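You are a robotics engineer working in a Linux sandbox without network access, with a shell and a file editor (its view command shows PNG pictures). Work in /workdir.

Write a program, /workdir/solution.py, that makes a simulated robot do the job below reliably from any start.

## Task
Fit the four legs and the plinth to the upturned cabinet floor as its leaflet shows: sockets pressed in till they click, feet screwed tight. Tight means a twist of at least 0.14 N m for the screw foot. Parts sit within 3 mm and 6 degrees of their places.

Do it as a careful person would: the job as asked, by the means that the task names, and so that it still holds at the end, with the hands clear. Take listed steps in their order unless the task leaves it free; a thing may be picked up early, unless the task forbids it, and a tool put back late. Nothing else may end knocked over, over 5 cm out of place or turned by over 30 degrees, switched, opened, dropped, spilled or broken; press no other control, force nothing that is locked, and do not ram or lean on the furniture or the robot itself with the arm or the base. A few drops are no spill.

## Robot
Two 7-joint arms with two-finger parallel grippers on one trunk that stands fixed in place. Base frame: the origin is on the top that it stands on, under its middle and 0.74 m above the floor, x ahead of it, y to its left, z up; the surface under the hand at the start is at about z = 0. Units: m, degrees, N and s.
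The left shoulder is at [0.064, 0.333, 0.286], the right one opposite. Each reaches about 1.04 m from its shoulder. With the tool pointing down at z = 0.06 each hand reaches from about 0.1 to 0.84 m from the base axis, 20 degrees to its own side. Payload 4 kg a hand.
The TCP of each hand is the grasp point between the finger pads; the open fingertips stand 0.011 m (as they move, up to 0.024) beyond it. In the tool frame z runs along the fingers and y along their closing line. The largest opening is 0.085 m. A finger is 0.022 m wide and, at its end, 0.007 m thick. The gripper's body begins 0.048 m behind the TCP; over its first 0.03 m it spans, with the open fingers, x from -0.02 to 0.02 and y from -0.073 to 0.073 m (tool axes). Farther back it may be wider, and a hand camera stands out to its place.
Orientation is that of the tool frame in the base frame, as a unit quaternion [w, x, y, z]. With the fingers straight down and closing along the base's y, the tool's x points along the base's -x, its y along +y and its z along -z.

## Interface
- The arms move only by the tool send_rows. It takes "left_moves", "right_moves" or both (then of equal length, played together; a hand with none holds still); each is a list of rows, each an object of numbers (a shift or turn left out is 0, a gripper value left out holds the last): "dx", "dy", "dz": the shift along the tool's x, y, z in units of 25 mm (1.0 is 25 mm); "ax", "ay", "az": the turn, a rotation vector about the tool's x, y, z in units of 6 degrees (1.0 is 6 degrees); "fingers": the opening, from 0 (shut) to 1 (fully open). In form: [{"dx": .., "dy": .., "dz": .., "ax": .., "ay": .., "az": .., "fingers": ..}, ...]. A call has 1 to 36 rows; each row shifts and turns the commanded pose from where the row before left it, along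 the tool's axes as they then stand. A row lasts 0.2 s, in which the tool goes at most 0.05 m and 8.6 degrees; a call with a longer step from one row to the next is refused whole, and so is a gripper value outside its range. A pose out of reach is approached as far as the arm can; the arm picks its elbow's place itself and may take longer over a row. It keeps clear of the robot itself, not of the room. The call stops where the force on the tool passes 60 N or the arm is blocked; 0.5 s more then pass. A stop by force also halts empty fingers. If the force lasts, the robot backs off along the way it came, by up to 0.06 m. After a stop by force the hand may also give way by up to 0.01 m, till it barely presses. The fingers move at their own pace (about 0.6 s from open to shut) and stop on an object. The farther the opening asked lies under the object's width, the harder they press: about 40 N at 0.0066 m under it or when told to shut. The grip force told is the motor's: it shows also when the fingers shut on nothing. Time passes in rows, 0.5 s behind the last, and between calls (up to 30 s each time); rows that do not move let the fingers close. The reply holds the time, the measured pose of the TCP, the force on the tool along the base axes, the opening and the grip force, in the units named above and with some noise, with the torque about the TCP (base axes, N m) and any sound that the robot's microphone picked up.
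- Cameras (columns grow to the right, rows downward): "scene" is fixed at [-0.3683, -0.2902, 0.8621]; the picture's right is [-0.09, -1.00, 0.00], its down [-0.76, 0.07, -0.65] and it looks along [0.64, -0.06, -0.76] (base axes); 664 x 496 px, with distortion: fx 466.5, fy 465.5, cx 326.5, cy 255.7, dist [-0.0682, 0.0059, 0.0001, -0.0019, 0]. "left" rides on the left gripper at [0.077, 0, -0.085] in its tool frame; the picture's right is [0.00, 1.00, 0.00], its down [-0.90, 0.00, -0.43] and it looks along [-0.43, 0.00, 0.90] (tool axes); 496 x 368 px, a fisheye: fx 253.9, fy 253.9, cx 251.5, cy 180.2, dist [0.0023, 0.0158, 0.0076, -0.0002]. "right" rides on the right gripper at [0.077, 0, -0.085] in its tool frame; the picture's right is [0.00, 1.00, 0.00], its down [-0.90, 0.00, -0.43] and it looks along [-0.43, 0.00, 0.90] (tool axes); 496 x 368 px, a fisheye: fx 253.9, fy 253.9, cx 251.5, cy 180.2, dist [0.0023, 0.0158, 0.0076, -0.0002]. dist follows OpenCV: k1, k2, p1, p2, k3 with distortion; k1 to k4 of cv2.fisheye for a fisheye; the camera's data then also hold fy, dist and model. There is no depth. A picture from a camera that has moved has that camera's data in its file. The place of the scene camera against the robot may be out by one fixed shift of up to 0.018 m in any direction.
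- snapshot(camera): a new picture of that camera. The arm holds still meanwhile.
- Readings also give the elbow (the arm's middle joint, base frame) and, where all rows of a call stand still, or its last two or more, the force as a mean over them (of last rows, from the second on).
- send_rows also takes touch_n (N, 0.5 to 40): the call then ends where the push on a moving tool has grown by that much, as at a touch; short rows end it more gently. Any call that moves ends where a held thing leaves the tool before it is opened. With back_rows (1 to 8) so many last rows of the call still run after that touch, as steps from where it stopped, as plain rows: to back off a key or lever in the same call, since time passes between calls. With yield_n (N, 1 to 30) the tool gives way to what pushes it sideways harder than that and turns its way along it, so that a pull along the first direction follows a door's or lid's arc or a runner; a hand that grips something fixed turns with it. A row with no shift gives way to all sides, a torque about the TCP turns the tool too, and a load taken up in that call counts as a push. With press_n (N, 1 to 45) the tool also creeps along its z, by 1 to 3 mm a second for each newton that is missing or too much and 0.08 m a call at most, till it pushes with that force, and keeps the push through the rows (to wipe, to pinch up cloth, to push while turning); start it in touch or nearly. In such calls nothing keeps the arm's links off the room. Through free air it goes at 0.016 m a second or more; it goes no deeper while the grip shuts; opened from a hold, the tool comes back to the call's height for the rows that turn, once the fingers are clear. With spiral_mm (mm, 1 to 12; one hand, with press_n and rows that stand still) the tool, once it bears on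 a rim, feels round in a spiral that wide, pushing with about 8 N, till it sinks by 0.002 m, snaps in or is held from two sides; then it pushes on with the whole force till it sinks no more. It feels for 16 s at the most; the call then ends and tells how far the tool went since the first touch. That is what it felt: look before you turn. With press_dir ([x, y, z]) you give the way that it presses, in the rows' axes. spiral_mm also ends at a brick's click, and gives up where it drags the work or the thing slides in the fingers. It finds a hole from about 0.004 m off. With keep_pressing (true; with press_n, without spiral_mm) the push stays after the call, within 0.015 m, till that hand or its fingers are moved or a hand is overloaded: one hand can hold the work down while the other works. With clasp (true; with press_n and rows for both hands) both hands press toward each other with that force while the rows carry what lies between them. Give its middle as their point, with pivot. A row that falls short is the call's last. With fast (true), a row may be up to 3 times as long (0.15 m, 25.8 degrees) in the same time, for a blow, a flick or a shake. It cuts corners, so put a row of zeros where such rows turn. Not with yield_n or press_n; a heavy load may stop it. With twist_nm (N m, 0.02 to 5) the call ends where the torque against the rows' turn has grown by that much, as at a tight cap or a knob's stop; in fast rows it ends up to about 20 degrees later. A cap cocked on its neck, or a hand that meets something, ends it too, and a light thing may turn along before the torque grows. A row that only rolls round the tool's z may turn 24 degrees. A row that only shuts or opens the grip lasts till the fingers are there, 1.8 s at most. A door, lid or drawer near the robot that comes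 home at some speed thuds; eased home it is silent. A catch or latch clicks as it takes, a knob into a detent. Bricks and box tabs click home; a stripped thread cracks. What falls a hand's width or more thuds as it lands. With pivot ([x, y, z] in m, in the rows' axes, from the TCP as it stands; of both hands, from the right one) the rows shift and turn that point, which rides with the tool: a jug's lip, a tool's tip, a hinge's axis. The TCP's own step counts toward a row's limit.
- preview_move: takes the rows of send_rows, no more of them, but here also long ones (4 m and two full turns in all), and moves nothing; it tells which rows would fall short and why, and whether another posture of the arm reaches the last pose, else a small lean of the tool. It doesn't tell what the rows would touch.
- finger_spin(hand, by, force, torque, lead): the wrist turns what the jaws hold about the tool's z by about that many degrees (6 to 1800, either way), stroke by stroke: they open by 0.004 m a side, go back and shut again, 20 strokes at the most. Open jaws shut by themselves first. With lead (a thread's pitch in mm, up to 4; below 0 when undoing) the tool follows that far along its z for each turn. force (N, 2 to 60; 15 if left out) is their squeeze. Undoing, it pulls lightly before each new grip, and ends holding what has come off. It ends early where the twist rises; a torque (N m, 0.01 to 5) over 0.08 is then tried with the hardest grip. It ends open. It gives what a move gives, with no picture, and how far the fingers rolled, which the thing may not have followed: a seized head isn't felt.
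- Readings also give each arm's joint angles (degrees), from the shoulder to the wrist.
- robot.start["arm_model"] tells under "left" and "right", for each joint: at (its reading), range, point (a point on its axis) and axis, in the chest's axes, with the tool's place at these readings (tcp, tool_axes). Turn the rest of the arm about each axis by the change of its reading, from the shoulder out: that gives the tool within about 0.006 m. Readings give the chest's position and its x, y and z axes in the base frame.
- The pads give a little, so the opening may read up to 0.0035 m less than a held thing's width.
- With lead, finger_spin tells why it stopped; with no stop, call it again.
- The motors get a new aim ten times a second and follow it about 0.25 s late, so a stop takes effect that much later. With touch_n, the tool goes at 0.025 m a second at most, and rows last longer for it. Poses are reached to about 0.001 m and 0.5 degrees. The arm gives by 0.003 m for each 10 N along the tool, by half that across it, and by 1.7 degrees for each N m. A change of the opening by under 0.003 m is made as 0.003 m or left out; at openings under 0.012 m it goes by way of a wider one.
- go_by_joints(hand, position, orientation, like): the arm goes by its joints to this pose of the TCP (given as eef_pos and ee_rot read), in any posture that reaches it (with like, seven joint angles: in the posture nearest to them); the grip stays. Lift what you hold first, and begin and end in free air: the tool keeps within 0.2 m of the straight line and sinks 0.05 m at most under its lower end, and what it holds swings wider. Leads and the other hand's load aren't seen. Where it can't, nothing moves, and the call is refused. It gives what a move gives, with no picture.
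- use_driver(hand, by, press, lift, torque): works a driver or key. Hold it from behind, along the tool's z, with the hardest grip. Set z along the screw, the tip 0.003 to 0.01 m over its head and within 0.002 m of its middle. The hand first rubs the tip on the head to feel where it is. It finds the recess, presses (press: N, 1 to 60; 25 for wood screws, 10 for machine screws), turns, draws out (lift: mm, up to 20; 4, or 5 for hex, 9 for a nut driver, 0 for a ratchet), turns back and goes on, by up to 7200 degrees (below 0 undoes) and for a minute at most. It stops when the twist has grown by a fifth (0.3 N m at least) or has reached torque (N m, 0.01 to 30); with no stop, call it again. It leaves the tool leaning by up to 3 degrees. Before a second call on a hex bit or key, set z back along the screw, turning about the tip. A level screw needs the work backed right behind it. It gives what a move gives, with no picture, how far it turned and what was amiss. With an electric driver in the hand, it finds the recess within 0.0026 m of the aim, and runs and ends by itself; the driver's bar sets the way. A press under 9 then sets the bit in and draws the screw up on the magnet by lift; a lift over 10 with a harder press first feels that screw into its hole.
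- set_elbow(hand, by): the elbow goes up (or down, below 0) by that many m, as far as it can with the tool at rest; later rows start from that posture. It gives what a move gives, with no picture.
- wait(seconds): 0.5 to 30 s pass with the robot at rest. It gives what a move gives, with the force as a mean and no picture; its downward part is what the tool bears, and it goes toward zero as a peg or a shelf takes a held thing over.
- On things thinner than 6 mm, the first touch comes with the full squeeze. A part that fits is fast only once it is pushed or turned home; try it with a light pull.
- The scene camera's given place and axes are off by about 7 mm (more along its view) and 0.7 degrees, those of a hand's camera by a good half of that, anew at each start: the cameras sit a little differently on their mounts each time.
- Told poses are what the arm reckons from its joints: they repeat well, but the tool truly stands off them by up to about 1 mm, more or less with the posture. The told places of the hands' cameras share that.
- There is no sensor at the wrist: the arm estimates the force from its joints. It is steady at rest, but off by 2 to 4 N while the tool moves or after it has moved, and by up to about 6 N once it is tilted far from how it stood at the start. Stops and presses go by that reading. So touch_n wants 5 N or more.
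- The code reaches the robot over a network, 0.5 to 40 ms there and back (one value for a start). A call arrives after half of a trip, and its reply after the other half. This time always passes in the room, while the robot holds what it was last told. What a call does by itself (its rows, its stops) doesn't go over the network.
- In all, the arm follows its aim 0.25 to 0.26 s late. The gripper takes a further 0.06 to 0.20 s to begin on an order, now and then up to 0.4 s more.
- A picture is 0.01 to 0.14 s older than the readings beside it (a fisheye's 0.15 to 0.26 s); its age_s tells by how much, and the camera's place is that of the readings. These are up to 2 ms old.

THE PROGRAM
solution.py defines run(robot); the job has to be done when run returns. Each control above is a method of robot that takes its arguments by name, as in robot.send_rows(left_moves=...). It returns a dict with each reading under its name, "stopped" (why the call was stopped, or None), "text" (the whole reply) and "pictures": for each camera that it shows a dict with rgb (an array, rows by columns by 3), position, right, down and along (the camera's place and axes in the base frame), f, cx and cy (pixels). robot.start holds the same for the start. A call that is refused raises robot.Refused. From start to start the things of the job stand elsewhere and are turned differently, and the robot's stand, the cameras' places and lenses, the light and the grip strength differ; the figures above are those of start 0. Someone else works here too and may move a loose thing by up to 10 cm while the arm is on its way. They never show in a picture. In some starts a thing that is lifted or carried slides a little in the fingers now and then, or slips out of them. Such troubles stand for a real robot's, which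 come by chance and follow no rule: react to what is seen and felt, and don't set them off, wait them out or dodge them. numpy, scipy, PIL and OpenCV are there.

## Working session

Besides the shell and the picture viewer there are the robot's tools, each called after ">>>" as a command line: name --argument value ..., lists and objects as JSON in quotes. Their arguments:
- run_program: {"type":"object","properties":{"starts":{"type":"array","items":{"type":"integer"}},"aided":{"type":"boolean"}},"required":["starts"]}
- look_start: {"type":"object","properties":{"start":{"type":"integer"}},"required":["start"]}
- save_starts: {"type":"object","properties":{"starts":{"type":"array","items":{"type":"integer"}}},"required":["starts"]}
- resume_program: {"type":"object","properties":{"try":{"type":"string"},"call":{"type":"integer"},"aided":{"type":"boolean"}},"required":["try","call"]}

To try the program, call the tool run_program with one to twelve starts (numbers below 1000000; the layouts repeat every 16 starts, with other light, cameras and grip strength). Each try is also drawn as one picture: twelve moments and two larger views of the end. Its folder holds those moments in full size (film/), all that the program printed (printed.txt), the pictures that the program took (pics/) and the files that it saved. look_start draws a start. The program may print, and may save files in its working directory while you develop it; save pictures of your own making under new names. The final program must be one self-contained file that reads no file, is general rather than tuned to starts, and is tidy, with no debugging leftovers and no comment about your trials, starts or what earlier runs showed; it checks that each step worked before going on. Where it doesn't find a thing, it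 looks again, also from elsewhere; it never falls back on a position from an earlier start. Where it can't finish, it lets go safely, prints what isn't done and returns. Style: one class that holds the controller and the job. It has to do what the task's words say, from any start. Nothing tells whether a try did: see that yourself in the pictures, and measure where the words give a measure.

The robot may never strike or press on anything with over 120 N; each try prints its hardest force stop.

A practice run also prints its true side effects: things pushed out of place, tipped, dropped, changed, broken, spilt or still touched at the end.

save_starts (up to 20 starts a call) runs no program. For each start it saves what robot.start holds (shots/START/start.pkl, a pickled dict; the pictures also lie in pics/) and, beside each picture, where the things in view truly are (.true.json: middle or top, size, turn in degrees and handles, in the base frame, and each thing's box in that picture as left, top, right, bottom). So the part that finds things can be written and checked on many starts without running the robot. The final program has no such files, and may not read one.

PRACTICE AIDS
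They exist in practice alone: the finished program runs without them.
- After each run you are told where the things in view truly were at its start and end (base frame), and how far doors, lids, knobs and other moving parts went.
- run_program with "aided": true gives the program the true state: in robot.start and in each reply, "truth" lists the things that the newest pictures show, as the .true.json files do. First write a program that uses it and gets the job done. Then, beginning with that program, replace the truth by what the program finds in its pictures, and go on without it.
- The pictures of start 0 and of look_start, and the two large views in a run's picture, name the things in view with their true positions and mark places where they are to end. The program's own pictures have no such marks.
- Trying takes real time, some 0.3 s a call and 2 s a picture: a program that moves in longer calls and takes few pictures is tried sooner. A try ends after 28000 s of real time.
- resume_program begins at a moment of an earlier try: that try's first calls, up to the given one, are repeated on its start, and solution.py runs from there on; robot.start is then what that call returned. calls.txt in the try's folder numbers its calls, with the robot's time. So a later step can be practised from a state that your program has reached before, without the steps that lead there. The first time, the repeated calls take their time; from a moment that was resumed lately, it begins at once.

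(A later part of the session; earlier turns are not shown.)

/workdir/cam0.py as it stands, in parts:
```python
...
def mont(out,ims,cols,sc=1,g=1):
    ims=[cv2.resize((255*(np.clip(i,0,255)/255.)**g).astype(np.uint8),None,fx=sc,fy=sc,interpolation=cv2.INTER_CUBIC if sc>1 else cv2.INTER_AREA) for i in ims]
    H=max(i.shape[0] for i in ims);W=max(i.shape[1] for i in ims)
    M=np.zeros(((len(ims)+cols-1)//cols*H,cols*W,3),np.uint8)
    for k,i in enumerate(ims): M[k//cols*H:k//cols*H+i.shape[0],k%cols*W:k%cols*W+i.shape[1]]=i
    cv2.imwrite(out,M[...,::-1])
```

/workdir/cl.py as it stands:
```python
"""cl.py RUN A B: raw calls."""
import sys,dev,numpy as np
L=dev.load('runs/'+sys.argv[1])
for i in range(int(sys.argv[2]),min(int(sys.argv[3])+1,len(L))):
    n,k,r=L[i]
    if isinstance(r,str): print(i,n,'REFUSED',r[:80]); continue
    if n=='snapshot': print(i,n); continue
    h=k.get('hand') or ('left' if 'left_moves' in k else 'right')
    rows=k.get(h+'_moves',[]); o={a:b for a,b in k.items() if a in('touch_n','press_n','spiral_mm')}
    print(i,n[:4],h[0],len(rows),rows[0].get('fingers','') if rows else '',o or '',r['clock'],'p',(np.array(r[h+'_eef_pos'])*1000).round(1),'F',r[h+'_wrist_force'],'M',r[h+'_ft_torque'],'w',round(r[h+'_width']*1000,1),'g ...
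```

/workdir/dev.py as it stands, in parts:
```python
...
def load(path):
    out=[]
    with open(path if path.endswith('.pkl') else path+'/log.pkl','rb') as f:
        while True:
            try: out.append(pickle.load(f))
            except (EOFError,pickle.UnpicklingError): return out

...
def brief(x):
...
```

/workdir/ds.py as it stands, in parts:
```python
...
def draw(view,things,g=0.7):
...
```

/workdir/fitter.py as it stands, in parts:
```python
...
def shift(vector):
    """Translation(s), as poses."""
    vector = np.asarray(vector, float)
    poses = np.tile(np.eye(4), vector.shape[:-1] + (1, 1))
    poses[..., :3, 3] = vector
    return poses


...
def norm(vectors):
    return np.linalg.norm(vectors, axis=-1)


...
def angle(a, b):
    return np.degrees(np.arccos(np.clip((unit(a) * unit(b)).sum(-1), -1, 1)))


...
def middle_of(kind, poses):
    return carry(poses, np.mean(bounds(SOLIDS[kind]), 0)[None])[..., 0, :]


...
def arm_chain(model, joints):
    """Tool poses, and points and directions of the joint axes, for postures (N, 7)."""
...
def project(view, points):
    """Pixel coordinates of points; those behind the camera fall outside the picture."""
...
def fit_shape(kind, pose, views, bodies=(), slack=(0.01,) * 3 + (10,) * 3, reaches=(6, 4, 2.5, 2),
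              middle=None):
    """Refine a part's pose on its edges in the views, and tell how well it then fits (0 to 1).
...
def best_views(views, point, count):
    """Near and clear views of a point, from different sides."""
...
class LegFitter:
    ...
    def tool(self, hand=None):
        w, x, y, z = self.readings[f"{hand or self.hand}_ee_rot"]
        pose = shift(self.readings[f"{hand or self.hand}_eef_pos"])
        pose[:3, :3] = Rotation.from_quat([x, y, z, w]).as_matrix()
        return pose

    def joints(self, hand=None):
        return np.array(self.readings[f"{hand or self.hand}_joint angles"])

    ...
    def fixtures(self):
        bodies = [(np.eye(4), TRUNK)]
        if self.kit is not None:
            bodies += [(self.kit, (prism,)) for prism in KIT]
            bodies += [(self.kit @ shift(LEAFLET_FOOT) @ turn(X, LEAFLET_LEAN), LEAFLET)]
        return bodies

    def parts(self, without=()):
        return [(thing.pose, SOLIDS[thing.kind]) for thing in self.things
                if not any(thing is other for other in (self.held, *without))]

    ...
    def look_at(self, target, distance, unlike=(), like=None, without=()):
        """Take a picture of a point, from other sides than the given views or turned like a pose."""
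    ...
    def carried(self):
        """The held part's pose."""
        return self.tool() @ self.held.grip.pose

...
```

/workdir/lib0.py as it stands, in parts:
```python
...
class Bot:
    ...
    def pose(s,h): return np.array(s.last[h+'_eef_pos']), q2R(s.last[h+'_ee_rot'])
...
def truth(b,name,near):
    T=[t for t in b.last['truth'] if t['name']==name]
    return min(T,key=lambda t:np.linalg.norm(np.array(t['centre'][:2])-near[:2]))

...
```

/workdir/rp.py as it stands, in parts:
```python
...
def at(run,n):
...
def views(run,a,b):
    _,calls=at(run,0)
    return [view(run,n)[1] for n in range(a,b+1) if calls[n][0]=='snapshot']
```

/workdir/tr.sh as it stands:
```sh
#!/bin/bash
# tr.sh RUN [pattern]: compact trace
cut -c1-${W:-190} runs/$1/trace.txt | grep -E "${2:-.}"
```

```bash
cd /workdir; W=200 ./tr.sh 019_start0 . | awk '$1>=480 && $1<=600' | grep -v -E "set_fingers" | head -50; W=200 ./tr.sh 019_start13 . | awk '$1>=190 && $1<=250' | head -30;  python3 cl.py 019_start4 469 478; cat see.py
```

```text
  480 #300    send_rows the right tool went since the first touch: [-0.0003, 0.0001, -0.0109] | stopped in row 5 (right hand): it sank and bears again, or is held from two sides; the commanded pose is
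  481 #301   press 15 -> False F[-2.2, -1.5, 3.9] M[-0.02, -0.08, 0.25] w31.7 z104.0 
  486 #306   sits -> True q[0.82] err[ 0.7 -1.6 -1.1] tilt 0.6/0 yaw 1.1 off[ 1.5 -0.7 -0.3]
  486 #306  fit tube 2 
  491 #308   grasp tube<[85.1, 49.0, -4.9] tilt1.9 yaw-27.3> grip(lean -20 h69 o50) right
  492 #310    confirm ->  q[0.73] err[-0.9 -2.6 -6.8] tilt 2.7/0 yaw -2.7
  497 #313    advance 10 -> 0.00127 F[-1.1, -0.9, -0.9] M[-0.14, 0.06, 0.29] w50.5 z62.1 
  501 #316  fit tube 2 
  507 #319   measure_grip q0.29 moved [0. 0. 0.] rot [-0.  0.  0.] err[-1.4 -1.8 -6. ] tilt 0.3/3 yaw -3.9
  511 #322   measure_grip q0.35 moved [0. 0. 0.] rot [-0.  0.  0.] err[-1.3 -1.2 -5.7] tilt 0.2/3 yaw -4.0
  513 #323   !! watch the tube in the hand can't be made out q [0. 0. 0. 0.]
  513 #323  recover 
  514 #324  fit tube 2 
  516 #326   measure_grip q0.31 moved [0. 0. 0.] rot [-0.  0.  0.] err[-1.2 -1.7 -5.9] tilt 0.2/3 yaw -4.0
  520 #329   measure_grip q0.35 moved [0. 0. 0.] rot [-0.  0.  0.] err[-1.4 -1.6 -5.9] tilt 0.2/3 yaw -4.0
  522 #330   !! watch the tube in the hand can't be made out q [0. 0. 0. 0.]
  522 #330  recover 
  524 #331  fit tube 2 
  525 #333   measure_grip q0.31 moved [0. 0. 0.] rot [-0.  0.  0.] err[-1.1 -1.9 -6. ] tilt 0.2/3 yaw -4.0
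  529 #336   measure_grip q0.33 moved [0. 0. 0.] rot [-0.  0.  0.] err[-1.4 -1.2 -6.2] tilt 0.2/3 yaw -4.0
  531 #337   !! watch the tube in the hand can't be made out q [0. 0. 0. 0.]
  531 #337  recover 
  532 #338  put_down 
  543 #342   advance 6 -> 0.009881 F[0.9, -0.6, -0.2] M[-0.07, 0.36, 0.17] w32.0 z63.7 the force on the
  546 #345  fit tube 2 
  549 #347   grasp tube<[374.8, -602.0, -5.4] tilt0.3 yaw-60.2> grip(lean -20 h69 o50) right
  550 #349    confirm ->  q[0.9] err[-0.9 -1.2 -1.6] tilt 0.3/0 yaw -1.2
  555 #352    advance 10 -> 0.000771 F[-0.7, 0.2, 1.0] M[-0.3, -0.02, 0.26] w50.5 z68.3 
  559 #355  fit tube 2 
  564 #359   measure_grip q0.59 moved [ 0.8  0.6 -1. ] rot [-0.6 -0.2 -1.1] err[ 0.2 -0.9 -0.3] tilt 0.3/0 yaw -0.8
  569 #362   measure_grip q0.64 moved [-0.1  0.1  0. ] rot [-0.2 -0.2 -0.5] err[-0.2 -0.6 -0.6] tilt 0.4/0 yaw -0.3
  569 #362   offset_of [ 1.7 -0.2 -0. ] [0.79]
  576 #367   advance -> 0.001153 F[-3.5, -1.8, 2.4] M[-0.26, 0.12, 0.26] w32.0 z103.2 
  580 #372   sits -> True q[0.7] err[-0.2 -1.4 -0.9] tilt 0.4/0 yaw 0.7 off[ 1.7 -0.5 -0.1]
  580 #372  fit plinth 0 
  585 #374   grasp plinth<[513.9, -249.9, 8.9] tilt0.0 yaw-45.0> grip(lean -0 h68 o38) right
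  586 #376    confirm ->  q[0.68] err[ 1.1  0.  -0.5] tilt 0.2/0 yaw 0.0
  592 #379    advance 10 -> 0.001 F[-0.7, -1.5, -0.5] M[0.06, -0.07, 0.05] w37.6 z78.6 
  595 #382  fit plinth 0 
  191 #110   press 45 2 -> True F[-0.1, 0.1, 3.9] M[-0.1, 0.31, -0.04] w36.0 z58.6 
  196 #115   sits -> True q[0.8] err[ 0.4 -0.8 -0.8] tilt 0.4/0 yaw 0.0 off[ 0.2 -0.4 -0.5]
  196 #115  fit socket 0 
  200 #117   grasp socket<[423.4, -606.4, -0.0] tilt0.3 yaw74.0> grip(lean -0 h40 o53) right
  201 #119    confirm ->  q[0.85] err[-0.4  0.  -0.9] tilt 0.6/0 yaw -0.0
  207 #122    advance 10 -> 0.0001836 F[-0.1, 0.4, 0.8] M[-0.13, -0.1, 0.1] w53.2 z39.5 
  212 #126   !! grasp the fingers did not shut on the socket q []
  212 #126  recover 
  212 #127  fit socket 0 
  212 #127   search_near [0.4237, -0.6055, -0.0008] 
  229 #140    take_stock -> [] missing []
  235 #141   grasp socket<[609.4, -662.7, 10.9] tilt0.1 yaw21.2> grip(lean -0 h40 o53) right
  236 #143    confirm ->  q[0.79] err[ 0.3 -0.5 -0.4] tilt 0.3/0 yaw -0.3
  242 #146    advance 10 -> 0.001104 F[0.0, 0.7, 1.5] M[-0.2, -0.05, 0.16] w53.2 z50.8 
  246 #149  fit socket 0 
469 snapshot
470 send r 1 0.8458823529411763  855.8 p [ 602.4 -772.2  136.7] F [-0.1, 1.9, -0.6] M [-0.34, -0.05, 0.08] w 71.9 g 0.0  
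471 send r 9  {'touch_n': 12.0} 858.1 p [ 602.4 -772.9   92.8] F [0.3, 0.2, -0.7] M [-0.04, -0.18, -0.05] w 71.9 g 0.1  
472 send r 9  {'touch_n': 10.0} 860.4 p [ 602.1 -772.7   47.8] F [-0.3, -0.3, -0.2] M [-0.14, -0.15, -0.05] w 71.9 g 0.0  
473 send r 1 0.0  862.0 p [ 602.1 -772.7   47.9] F [-0.2, -0.3, 0.2] M [-0.16, -0.11, -0.09] w 0.0 g 31.5  
474 send r 1 0.8458823529411763  863.3 p [ 602.1 -772.7   47.9] F [-0.2, -0.3, 0.3] M [-0.17, -0.1, -0.1] w 72.4 g 0.0  
475 send r 3   864.4 p [ 601.7 -771.8   93.3] F [0.0, 0.4, -1.4] M [-0.21, -0.03, -0.08] w 72.4 g 0.0  
476 send r 2   865.4 p [ 601.6 -772.   137.3] F [0.6, 0.0, -0.4] M [-0.08, 0.03, 0.11] w 72.4 g 0.2  
477 send r 1   866.1 p [ 601.6 -771.8  155.6] F [0.2, 0.3, -0.9] M [-0.17, -0.09, 0.05] w 71.9 g 0.1  
478 send r 1 1.0  867.2 p [ 601.6 -772.1  155.8] F [0.1, -0.2, -0.5] M [-0.08, -0.1, 0.04] w 85.1 g 0.1  
"""see.py RUN CALL...: replay a run and draw the pictures of those snapshot calls with the model after the next fits."""
from ds import *
import sys,os
from cam0 import mont
run='runs/'+sys.argv[1]; want=[int(a) for a in sys.argv[2:] if a.isdigit()]; zoom='z' in sys.argv[2:]
calls=dev.load(run)
sts=sorted(int(s.split('_')[-1][:-4]) for s in glob.glob(run+'/state_*.pkl'))
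ims=[]
for n in want:
    st=pickle.load(open(run+f'/state_{max([s for s in sts if s<=n] or sts[:1])}.pkl','rb'))
    f=LegFitter.__new__(LegFitter); vars(f).update(st)
    for nm,k,r in calls[:n+1]:
        if not isinstance(r,str): f.readings.update(r)
    nm,k,r=calls[n]; assert nm=='snapshot',nm; f.hand=k['camera']
    v=develop(f.make_view(r['pictures'][f.hand],f.hand),f.balances[f.hand])
    fits=[]
    if os.path.exists(run+'/fits.pkl'): fits=[(k,P) for c,k,P,q in dev.load(run+'/fits.pkl') if c==n]
    im=draw(v,fits,.6)
    if zoom: im=im[250:1000,350:1150]
    cv2.putText(im,str(n),(10,50),0,1.6,(255,0,0),3); ims.append(im)
mont('v/a.png',ims,min(len(ims),3 if zoom else 2),.65 if zoom else .55)
```

```bash
cd /workdir; cat > mv.py <<'E'
"""mv.py RUN..: when loose things moved while not in the hand."""
import sys,dev,numpy as np
from fitter import *
for run in sys.argv[1:]:
    calls=dev.load('runs/'+run); last={}; rd={}
    for n,(nm,k,r) in enumerate(calls):
        if isinstance(r,str): continue
        rd.update(r)
        if nm not in('snapshot','start'): continue
        for t in r.get('truth') or []:
            if t['name'] not in dev.KN and t['name'] not in('cabinet floor panel','leg leaflet','leg kit board'): continue
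            key=t.get('id') or t.get('key') or None
            if key is None: print(t); sys.exit()
            last[key]=t
E
python3 mv.py 019_start4
```

```text
{'name': 'leg tube', 'centre': [0.173, -0.377, 0.043], 'size': [0.032, 0.032, 0.085], 'yaw': -95.0, 'tilt': 0, 'foot_top_z': [0.0, 0.085]}
```

```bash
cd /workdir; cat > mv.py <<'E'
"""mv.py RUN KIND X Y R: truth of things of a kind near a place over time."""
import sys,dev,numpy as np
from fitter import *
calls=dev.load('runs/'+sys.argv[1]); kind=sys.argv[2]; x,y,R=map(float,sys.argv[3:6]); last=None; ln=0
for n,(nm,k,r) in enumerate(calls):
    if isinstance(r,str) or nm not in('snapshot','start'): continue
    ts=[(t['centre'],t['tilt'],t['yaw']) for t in r.get('truth') or [] if dev.KN.get(t['name'])==kind and np.hypot(t['centre'][0]-x,t['centre'][1]-y)<R]
    if ts and ts!=last: print('last seen',ln,'-> now',n,ts); last=ts
    if ts: ln=n
E
python3 mv.py 019_start4 foot .22 -.21 .05; python3 mv.py 019_start4 foot .62 -.8 .1; W=150 ./tr.sh 019_start4 "grasp|fit " | head -40
```

```text
last seen 0 -> now 0 [([0.218, -0.208, 0.033], 0, 21.0)]
last seen 103 -> now 106 [([0.22, -0.21, 0.033], 8, 22.0)]
last seen 106 -> now 119 [([0.237, -0.22, 0.027], 63, 31.0)]
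last seen 135 -> now 148 [([0.238, -0.22, 0.027], 63, 31.0)]
last seen 0 -> now 0 [([0.602, -0.772, 0.024], 0, -76.0)]
  131 #89   fit socket 1 
  168 #92    grasp socket<[141.4, -26.4, 9.3] tilt24.1 yaw146.8> grip(lean -10 h43 o53) right
  180 #100  fit socket 1 
  209 #119  fit socket 0 
  214 #121   grasp socket<[467.9, -635.3, -0.2] tilt0.7 yaw58.1> grip(lean -0 h40 o53) right
  225 #129  fit socket 0 
  252 #148  fit socket 3 
  256 #150   grasp socket<[556.1, -689.7, -0.5] tilt0.8 yaw123.5> grip(lean -0 h40 o53) right
  267 #158  fit socket 3 
  293 #177  fit socket 2 
  297 #179   grasp socket<[90.0, -231.8, -1.8] tilt0.2 yaw-45.5> grip(lean -30 h42 o53) right
  308 #187  fit socket 2 
  335 #207  fit tube 1 
  340 #209   grasp tube<[662.6, -661.5, 8.8] tilt0.1 yaw-75.3> grip(lean -0 h70 o50) right
  350 #217  fit tube 1 
  372 #233  fit tube 0 
  377 #235   grasp tube<[299.8, -89.8, 8.8] tilt0.6 yaw-15.4> grip(lean -10 h69 o50) right
  386 #243  fit tube 0 
  405 #259  fit tube 3 
  411 #261   grasp tube<[718.9, -700.5, -0.3] tilt0.0 yaw-47.1> grip(lean -20 h69 o50) right
  421 #269  fit tube 3 
  441 #285  fit tube 2 
  448 #288   grasp tube<[172.8, -376.9, -2.2] tilt0.2 yaw-4.3> grip(lean -30 h69 o50) right
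  458 #296  fit tube 2 
  497 #315  fit plinth 0 
  502 #317   grasp plinth<[514.8, -249.6, 8.9] tilt0.1 yaw-45.0> grip(lean -0 h68 o38) right
  512 #325  fit plinth 0 
  601 #382  fit foot 1 
  606 #384   grasp foot<[587.0, -524.2, 11.0] tilt0.8 yaw-45.6> grip(lean -0 h48 o72) right
  617 #392  fit foot 1 
  635 #408  fit foot 1 
  637 #410    grasp foot<[291.1, -283.3, 108.1] tilt0.0 yaw-44.9> grip(lean -0 h48 o72) right
  639 #413  fit foot 1 
  710 #452    grasp foot<[292.3, -282.9, 107.9] tilt0.5 yaw-41.9> grip(lean -0 h48 o72) right
  846 #465  fit foot 0 
  854 #467   grasp foot<[602.2, -773.2, -0.6] tilt0.6 yaw-104.1> grip(lean -0 h48 o72) right
  865 #476   !! grasp the fingers did not shut on the foot q []
  866 #477  fit foot 0 
  892 #493   grasp foot<[30.3, -159.1, -1.9] tilt0.6 yaw6.8> grip(lean -20 h48 o72) right
  904 #501  fit foot 0 
```

```bash
cd /workdir; W=200 ./tr.sh 019_start4 . | awk '$1>=125 && $1<=212' | head -50; python3 cl.py 019_start4 92 119 | cut -c1-170; python3 mv.py 019_start4 socket .145 -.021 .05;  python3 see.py 019_start4 94 103 106 119
```

```text
  131 #89    take_stock -> [] missing []
  131 #89   fit socket 1 
  168 #92    grasp socket<[141.4, -26.4, 9.3] tilt24.1 yaw146.8> grip(lean -10 h43 o53) right
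  170 #94     confirm ->  q[0.76] err[ 0.4  0.9 -1.6] tilt 24.2/24 yaw -0.2
  176 #97     advance 10 -> 0.0008554 F[-0.2, 0.8, 0.1] M[-0.03, -0.06, 0.04] w53.2 z49.0 
  180 #100  fit socket 1 
  188 #103   measure_grip q0.75 moved [-0.5  0.2 -0. ] rot [-0.  -0.1  0. ] err[ 0.8 -0.2 -0.3] tilt 0.1/0 yaw 0.2
  193 #106   measure_grip q0.68 moved [0.  0.1 0.2] rot [-0.   0.2  0. ] err[ 0.7 -0.4 -0.2] tilt 0.1/1 yaw -0.2
  193 #106   offset_of [-0.6 -0.1  0. ] [0.68]
  201 #112   advance -> 0.005599 F[0.2, 0.1, 1.5] M[0.01, -0.1, -0.05] w36.1 z64.2 the force on the
  205 #114   press 45 2 -> True F[-1.0, 0.5, 1.9] M[-0.49, -0.17, -0.03] w36.1 z58.9 
  209 #119   sits -> True q[0.82] err[ 1.1  0.5 -0.6] tilt 0.8/0 yaw -0.1 off[ 0.1  0.8 -0. ]
  209 #119  fit socket 0 
92 go_b r 0   168.5 p [153.    8.5 149.2] F [0.4, 0.0, -1.1] M [-0.08, -0.14, 0.1] w 85.1 g 0.0  
93 wait r 0   169.5 p [153.3   8.3 149.3] F [0.4, -0.1, -1.1] M [-0.09, -0.15, 0.11] w 85.1 g 0.1  
94 snapshot
95 send r 1 0.6270588235294117  170.7 p [153.4   8.3 149.3] F [0.4, 0.0, -1.1] M [-0.08, -0.13, 0.09] w 53.2 g 0.1  
96 send r 13  {'touch_n': 12.0} 173.8 p [153.2   8.3  88.3] F [0.6, 0.7, -0.2] M [-0.08, 0.04, 0.18] w 53.2 g 0.3  
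97 send r 9  {'touch_n': 10.0} 176.2 p [149.9 -10.5  49. ] F [-0.2, 0.8, 0.1] M [-0.03, -0.06, 0.04] w 53.2 g 0.3  
98 send r 1 0.0  177.8 p [149.8 -10.1  49. ] F [0.1, 1.7, 0.0] M [-0.18, -0.12, 0.01] w 36.1 g 43.3  
99 send r 4   179.2 p [149.3 -10.4  73.7] F [0.1, -0.3, -2.2] M [-0.14, -0.09, -0.18] w 36.1 g 43.5  
100 send r 3   180.5 p [149.8 -10.  153.6] F [-0.4, -0.4, -2.1] M [-0.06, -0.22, -0.01] w 36.1 g 44.2  
101 go_b r 0   187.2 p [ 256.6 -250.   154.8] F [1.6, 1.5, -1.4] M [-0.4, 0.29, 0.08] w 36.1 g 43.2  
102 wait r 0   188.2 p [ 256.7 -249.9  154.8] F [1.7, 1.4, -1.4] M [-0.39, 0.29, 0.08] w 36.1 g 43.5  
103 snapshot
104 send r 15  {'touch_n': 12.0} 191.9 p [ 257.1 -250.2   86. ] F [1.7, 0.0, 3.8] M [-0.06, -0.12, 0.05] w 36.1 g 43.3  
105 wait r 0   193.0 p [ 256.7 -250.1   86.1] F [1.7, 0.3, 3.1] M [-0.06, -0.14, 0.05] w 36.1 g 43.9  
106 snapshot
107 send r 1  {'touch_n': 12.0} 193.9 p [ 257.9 -248.9   85.8] F [0.8, -2.8, 7.2] M [0.01, -0.26, 0.02] w 36.1 g 43.6  
108 send r 11  {'touch_n': 12.0} 196.6 p [ 292.3 -284.5   82.5] F [-0.3, 0.8, -1.0] M [-0.26, -0.05, 0.02] w 36.1 g 43.9  
109 send r 1  {'touch_n': 12.0} 197.3 p [ 292.5 -285.8   77.7] F [0.0, -0.2, -0.6] M [-0.1, -0.01, 0.04] w 36.1 g 44.0  
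110 send r 2  {'touch_n': 12.0} 198.3 p [ 291.8 -284.6   73. ] F [-0.6, 0.0, -0.2] M [-0.08, -0.07, 0.05] w 36.1 g 43.6  
111 send r 3  {'touch_n': 8.0} 199.6 p [ 292.8 -284.2   64.2] F [0.1, 0.4, -2.4] M [-0.17, -0.22, -0.08] w 36.1 g 43.7  in row 3 (right hand): the force on the tool chang
112 send r 2  {'touch_n': 8.0} 200.7 p [ 292.8 -284.3   64.2] F [0.2, 0.1, 1.5] M [0.01, -0.1, -0.05] w 36.1 g 44.1  in row 2 (right hand): the force on the tool changed 
113 send r 10  {'press_n': 45.0} 203.2 p [ 292.9 -284.4   58.9] F [-3.4, -0.2, 44.4] M [0.02, 0.18, -0.02] w 36.1 g 44.0 snap 
114 send r 6  {'press_n': 5.0} 205.0 p [ 292.9 -284.4   58.9] F [-1.0, 0.5, 1.9] M [-0.49, -0.17, -0.03] w 36.1 g 44.0  
115 send r 1 0.6270588235294117  206.3 p [ 292.9 -284.4   58.9] F [-0.4, 0.6, 0.4] M [-0.27, -0.12, 0.05] w 53.2 g 0.1  
116 send r 3   207.5 p [ 298.  -291.2  101.8] F [-0.2, 0.1, -1.0] M [-0.05, -0.16, -0.06] w 53.2 g 0.1  
117 send r 2   208.4 p [ 298.3 -290.7  137.7] F [1.0, -0.1, -0.6] M [-0.13, 0.16, -0.11] w 53.2 g 0.0  
118 wait r 0   209.4 p [ 298.3 -290.6  137.7] F [0.5, 0.2, -1.1] M [-0.15, 0.07, -0.1] w 53.2 g 0.2  
119 snapshot
last seen 0 -> now 0 [([0.145, -0.021, 0.028], 24, 147.0)]
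```

View /workdir/v/a.png

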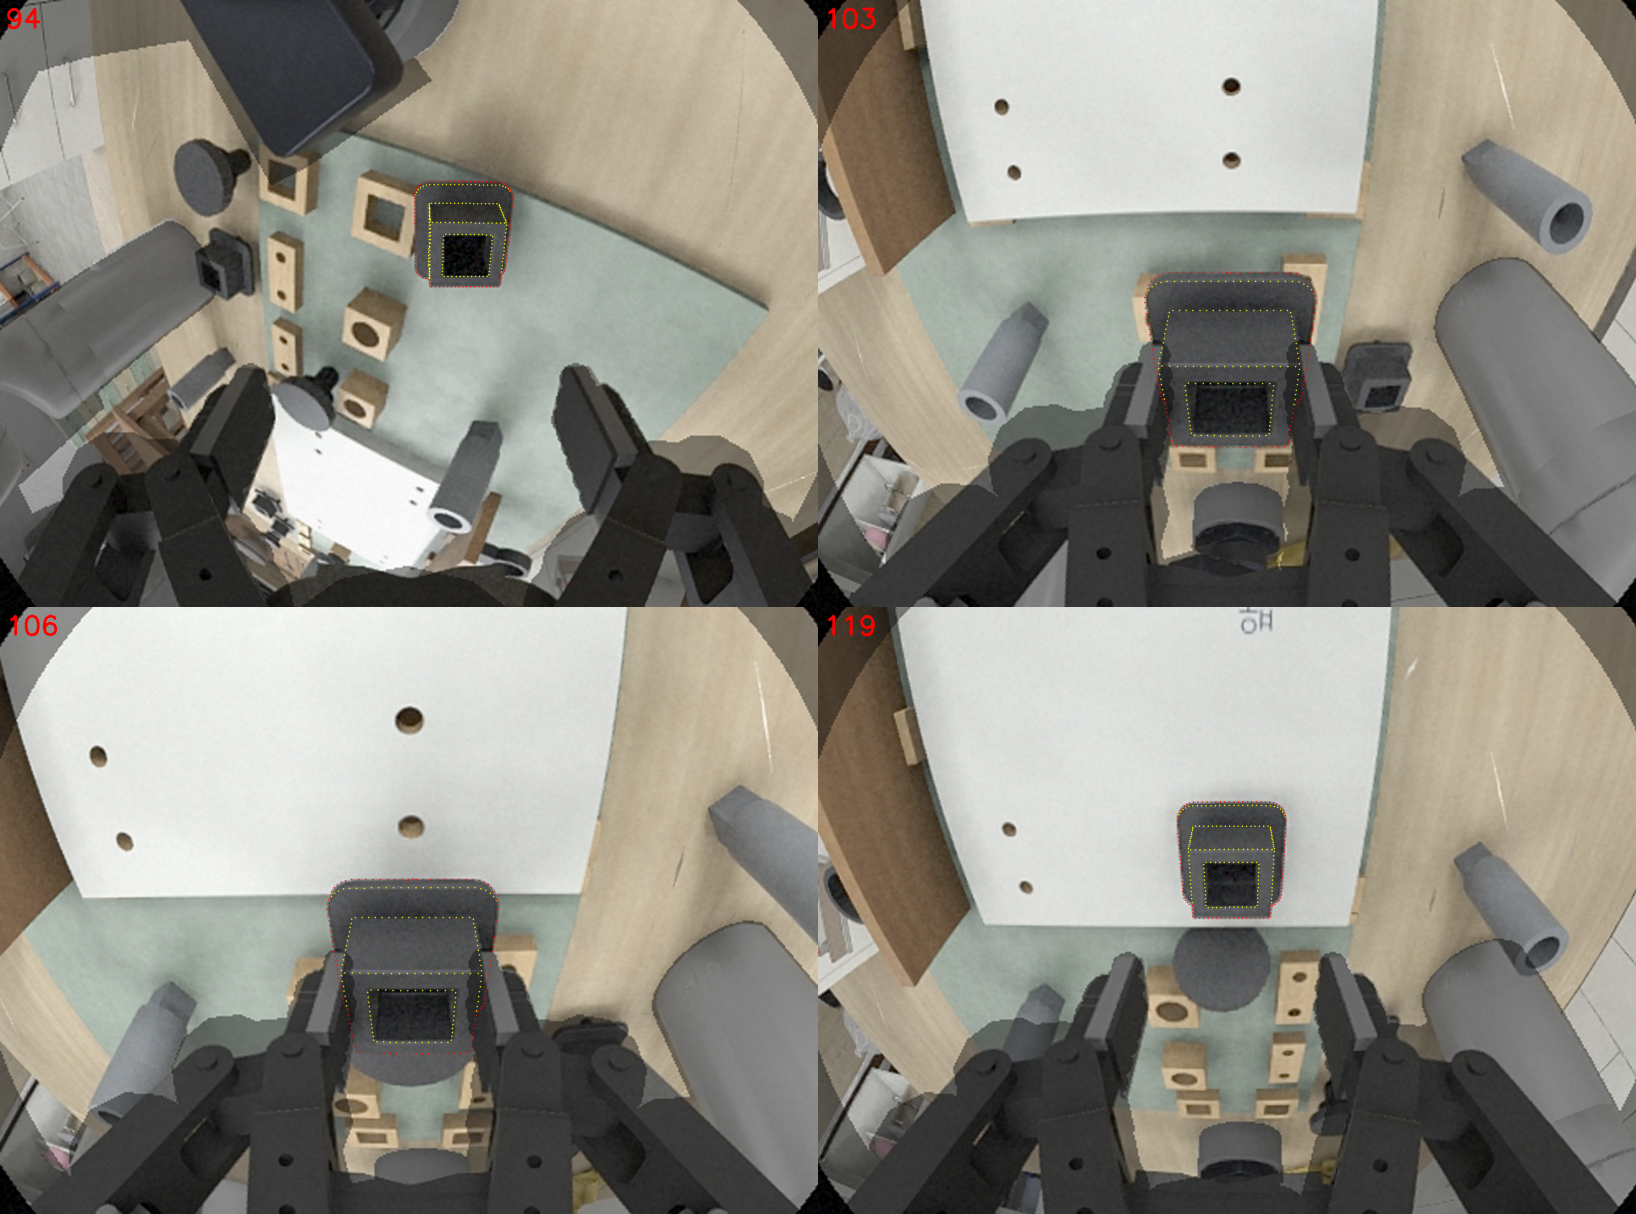

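```bash
cd /workdir; cat > st.py <<'E'
"""st.py RUN..: believed poses after the survey against the truth."""
import sys,dev,glob,pickle,numpy as np
from fitter import *
for run in sys.argv[1:]:
  for d in sorted(glob.glob('runs/'+run)):
    sts=sorted(int(s.split('_')[-1][:-4]) for s in glob.glob(d+'/state_*.pkl'))
    if not sts: continue
    st=pickle.load(open(d+f'/state_{sts[0]}.pkl','rb')); calls=dev.load(d); T=[]
    for nm,k,r in calls[:sts[0]+1]:
        if isinstance(r,dict):
            for t in r.get('truth') or []:
                if t['name'] in dev.KN and not any(norm(np.subtract(t['centre'],u['centre']))<.005 for u in T): T.append(t)
    out=[]
    for th in st['things']:
        c=middle_of(th.kind,th.pose); t=min((t for t in T if dev.KN[t['name']]==th.kind),key=lambda t:norm(c-t['centre']))
        e=(c-t['centre'])*1000; dt=angle(th.pose[:3,2],Z)-t['tilt']
        if norm(e)>3 or abs(dt)>4: out.append(f"{th.kind}{(c*1000).round().tolist()} err{e.round(1).tolist()} tilt{angle(th.pose[:3,2],Z):.0f}/{t['tilt']}")
    print(d[5:],len(st['things']),out)
E
python3 st.py '019_start*' '018_start*'
```

```text
019_start0 13 ['tube[86.0, 48.0, 38.0] err[-1.2, -0.3, -5.5] tilt2/0']
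019_start1 13 []
019_start10 13 []
019_start12 13 []
019_start13 13 []
019_start14 13 []
019_start15 13 []
019_start2 13 []
019_start4 13 []
019_start7 13 []
019_start9 13 []
018_start0 13 []
018_start1 13 []
018_start10 13 []
018_start11 13 []
018_start12 13 []
018_start13 13 []
018_start14 13 []
018_start3 13 []
018_start5 13 []
018_start6 13 []
018_start8 13 []
```

```bash
cd /workdir; grep -H -E "not between|thud|did not shut|not where|come near" runs/01[0-9]_*/trace.txt | cut -c1-170; echo; for d in runs/019_start*; do echo -n "${d#runs/}: "; grep -E "measure_grip|watch \[" $d/trace.txt | python3 -c "
import sys,re,numpy as np
o=[]
for l in sys.stdin:
    m=re.search(r'moved \[([^\]]*)\] rot \[([^\]]*)\]',l)
    if not m: continue
    a=np.array(m[1].split(),float); b=np.array(m[2].split(),float)
    if np.linalg.norm(a)>3 or np.linalg.norm(b)>4: o.append(l.split()[0]+l.split()[2][0]+f':{np.linalg.norm(a):.0f}mm/{np.linalg.norm(b):.0f}')
print(o)"; done
```

```text
runs/013_start8/trace.txt:  539 #331      !! confirm the tube is not where it was q [0.02]
runs/014_start1/trace.txt:  566 #346    !! confirm the plinth is not where it was q [0.42]
runs/014_start3/trace.txt:  289 #169    !! confirm the socket is not where it was q [0.37]
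runs/014_start3/trace.txt:  921 #483     !! confirm the foot is not where it was q [0.08]
runs/014_start5/trace.txt:  644 #410     !! confirm the foot is not where it was q [0.13]
runs/014_start7/trace.txt:  436 #270   go_by_joints heard: thud | stopped (right hand): the held thing left the tool; the commanded pose is now the measured one z185.8
runs/018_start0/trace.txt:  318 #190   send_rows heard: thud | stopped in row 3 (right hand): the held thing left the tool; the commanded pose is now the measured one z13
runs/018_start0/trace.txt:  322 #195     !! confirm the socket is not where it was q [0.23]
runs/018_start0/trace.txt:  403 #245  !! fit the socket is not between the fingers q []
runs/018_start0/trace.txt:  500 #311     !! confirm the socket is not where it was q [0.03]
runs/018_start10/trace.txt:  288 #168    send_rows heard: thud | stopped in row 17 (right hand): the force on the tool changed by as much as was asked; the commanded pose
runs/018_start10/trace.txt:  297 #176    !! confirm the socket is not where it was q [0.21]
runs/018_start10/trace.txt:  330 #192    !! confirm something has come near the socket q [0.84]
runs/018_start13/trace.txt:  298 #169   send_rows heard: thud z170.6
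runs/018_start13/trace.txt:  337 #195   !! grasp the fingers did not shut on the socket q []
runs/018_start3/trace.txt:  170 #101   !! grasp the fingers did not shut on the socket q []
runs/018_start3/trace.txt:  321 #195    !! confirm the socket is not where it was q [0.34]
runs/018_start6/trace.txt:  632 #372    !! confirm the tube is not where it was q [0.44]
runs/018_start8/trace.txt:  323 #196     !! confirm the socket is not where it was q [0.23]
runs/018_start8/trace.txt:  735 #487    !! confirm the socket is not where it was q [0.15]
runs/019_start13/trace.txt:  212 #126   !! grasp the fingers did not shut on the socket q []
runs/019_start4/trace.txt:  638 #412     !! confirm something has come near the foot q [0.87]
runs/019_start4/trace.txt:  865 #476   !! grasp the fingers did not shut on the foot q []

019_start0: ['464m:1mm/4']
019_start1: ['342m:0mm/7']
019_start10: []
019_start12: ['306m:4mm/4', '382m:1mm/7', '553m:2mm/10']
019_start13: ['740m:6mm/0']
019_start14: ['363m:0mm/5']
019_start15: ['522m:1mm/4']
019_start2: ['352m:1mm/5']
019_start4: []
019_start7: ['302m:4mm/2', '348m:1mm/5', '451m:4mm/18', '1082m:4mm/3']
019_start8: []
019_start9: ['279m:4mm/2', '326m:10mm/0', '439m:0mm/7']
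```

```bash
cd /workdir; cat rp.py; cat > t21.py <<'E'
import rp,sys,dev,time
from fitter import *
for run,n in (('019_start0',323),('019_start13',346)):
    f=rp.at(run,n)
    f.held.grip=f.held.grip
    thing=f.held; thing.pose=f.carried(); f.parked['right']=f.joints(); f.held=None; f.hand='left'
    print(dev.brief(thing.pose), f.joints('right'), dev.brief(f.tool('right')))
    f.follow=lambda r:print('  route',len(r),dev.brief(arm_chain(f.arm,r[-1][None])[0][0])); f.picture=lambda:None
    for d in (.2,.25,.3,.35):
        t=time.time()
        try: f.look_at(thing.pose[:3,3]-.01*Z,d,without=[thing])
        except Setback as e: print(' ',e)
        print(d,round(time.time()-t,1))
E
python3 t21.py
```

```text
"""at(run,n): controller state near call n, and views of snapshot calls."""
from ds import *
_c={}
def at(run,n):
    run='runs/'+run
    if run not in _c: _c.clear(); _c[run]=dev.load(run)
    calls=_c[run]
    sts=sorted(int(s.split('_')[-1][:-4]) for s in glob.glob(run+'/state_*.pkl'))
    st=pickle.load(open(run+f'/state_{max([s for s in sts if s<=n] or sts[:1])}.pkl','rb'))
    r=R(); r.start=calls[0][2]; f=LegFitter(r); vars(f).update(st); f.truth=None
    for nm,k,r in calls[:n+1]:
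        if not isinstance(r,str): f.readings.update(r); f.truth=r.get('truth',f.truth)
    return f,calls
def view(run,n):
    f,calls=at(run,n); nm,k,r=calls[n]; assert nm=='snapshot',nm; f.hand=k['camera']
    v=develop(f.make_view(r['pictures'][f.hand],f.hand),f.balances[f.hand]); v.call=n
    return f,v
def views(run,a,b):
    _,calls=at(run,0)
    return [view(run,n)[1] for n in range(a,b+1) if calls[n][0]=='snapshot']Traceback (most recent call last):
  File "/workdir/t21.py", line 5, in <module>
    f.held.grip=f.held.grip
                ^^^^^^
AttributeError: 'tuple' object has no attribute 'held'
```

```bash
cd /workdir; sed -i 's/f=rp.at(run,n)/f,_=rp.at(run,n)/' t21.py; python3 t21.py
```

```text
<[526.6, -428.0, 70.8] tilt0.2 yaw-44.9> [-2.3 41.6  0.5 81.  14.9 71.8 41.3] <[528.5, -426.4, 139.9] tilt19.9 yaw45.2>
  there is no clear way for the arm
0.2 0.5
  route 2 <[421.5, -325.1, 154.1] tilt40.0 yaw-38.5>
0.25 0.1
  route 2 <[463.0, -289.8, 213.2] tilt20.0 yaw38.3>
0.3 0.1
  route 2 <[461.6, -255.1, 249.1] tilt20.0 yaw38.3>
0.35 0.1
<[536.6, -350.3, 69.7] tilt0.1 yaw-45.4> [  29.7   37.7    1.4  114.5   68.8   54.1 -144.9] <[531.1, -340.7, 141.1] tilt49.9 yaw-60.4>
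  there is no clear way for the arm
0.2 0.8
  there is no clear way for the arm
0.25 0.8
  route 3 <[642.5, -236.7, 205.5] tilt40.0 yaw-103.0>
0.3 0.6
  route 2 <[604.2, -261.7, 290.0] tilt40.0 yaw32.7>
0.35 0.1
```

```bash
cd /workdir; cat > t22.py <<'E'
import rp,sys,dev,time
from fitter import *
f,calls=rp.at('019_start0',89)
vs=rp.views('019_start0',23,89)
th=min(f.things,key=lambda t:norm(t.pose[:2,3]-[.087,.048]))
near=best_views(vs,middle_of('tube',th.pose),4); B=f.fixtures()+f.parts([th])
print([v.call for v in near],[round(norm(v.pose[:3,3]-th.pose[:3,3]),2) for v in near])
for dz in (0,2,4,6,8):
    P,q=fit_shape('tube',shift(dz*.001*Z)@th.pose,near,B,reaches=(4,2.5,2)); print(dz,dev.brief(P),round(q,2))
from ds import draw; from cam0 import mont
ims=[]
for v in near:
    im=draw(v,[('tube',th.pose)],.6); c=(project(v,middle_of('tube',th.pose)[None])[0]*3).astype(int); c=np.clip(c,150,[1488-150,1104-150]); ims.append(im[c[1]-150:c[1]+150,c[0]-150:c[0]+150])
mont('v/a.png',ims,4,1.2)
E
python3 t22.py
```

```text
[77, 71, 74] [np.float64(0.29), np.float64(0.4), np.float64(0.33)]
0 <[85.1, 49.2, -4.9] tilt2.1 yaw-29.2> 0.71
2 <[85.1, 49.1, -4.9] tilt2.0 yaw-28.2> 0.72
4 <[85.8, 47.2, -0.1] tilt1.1 yaw-23.2> 0.86
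6 <[85.8, 47.2, -0.1] tilt1.1 yaw-23.3> 0.86
8 <[85.8, 47.2, -0.1] tilt1.1 yaw-23.2> 0.86
```

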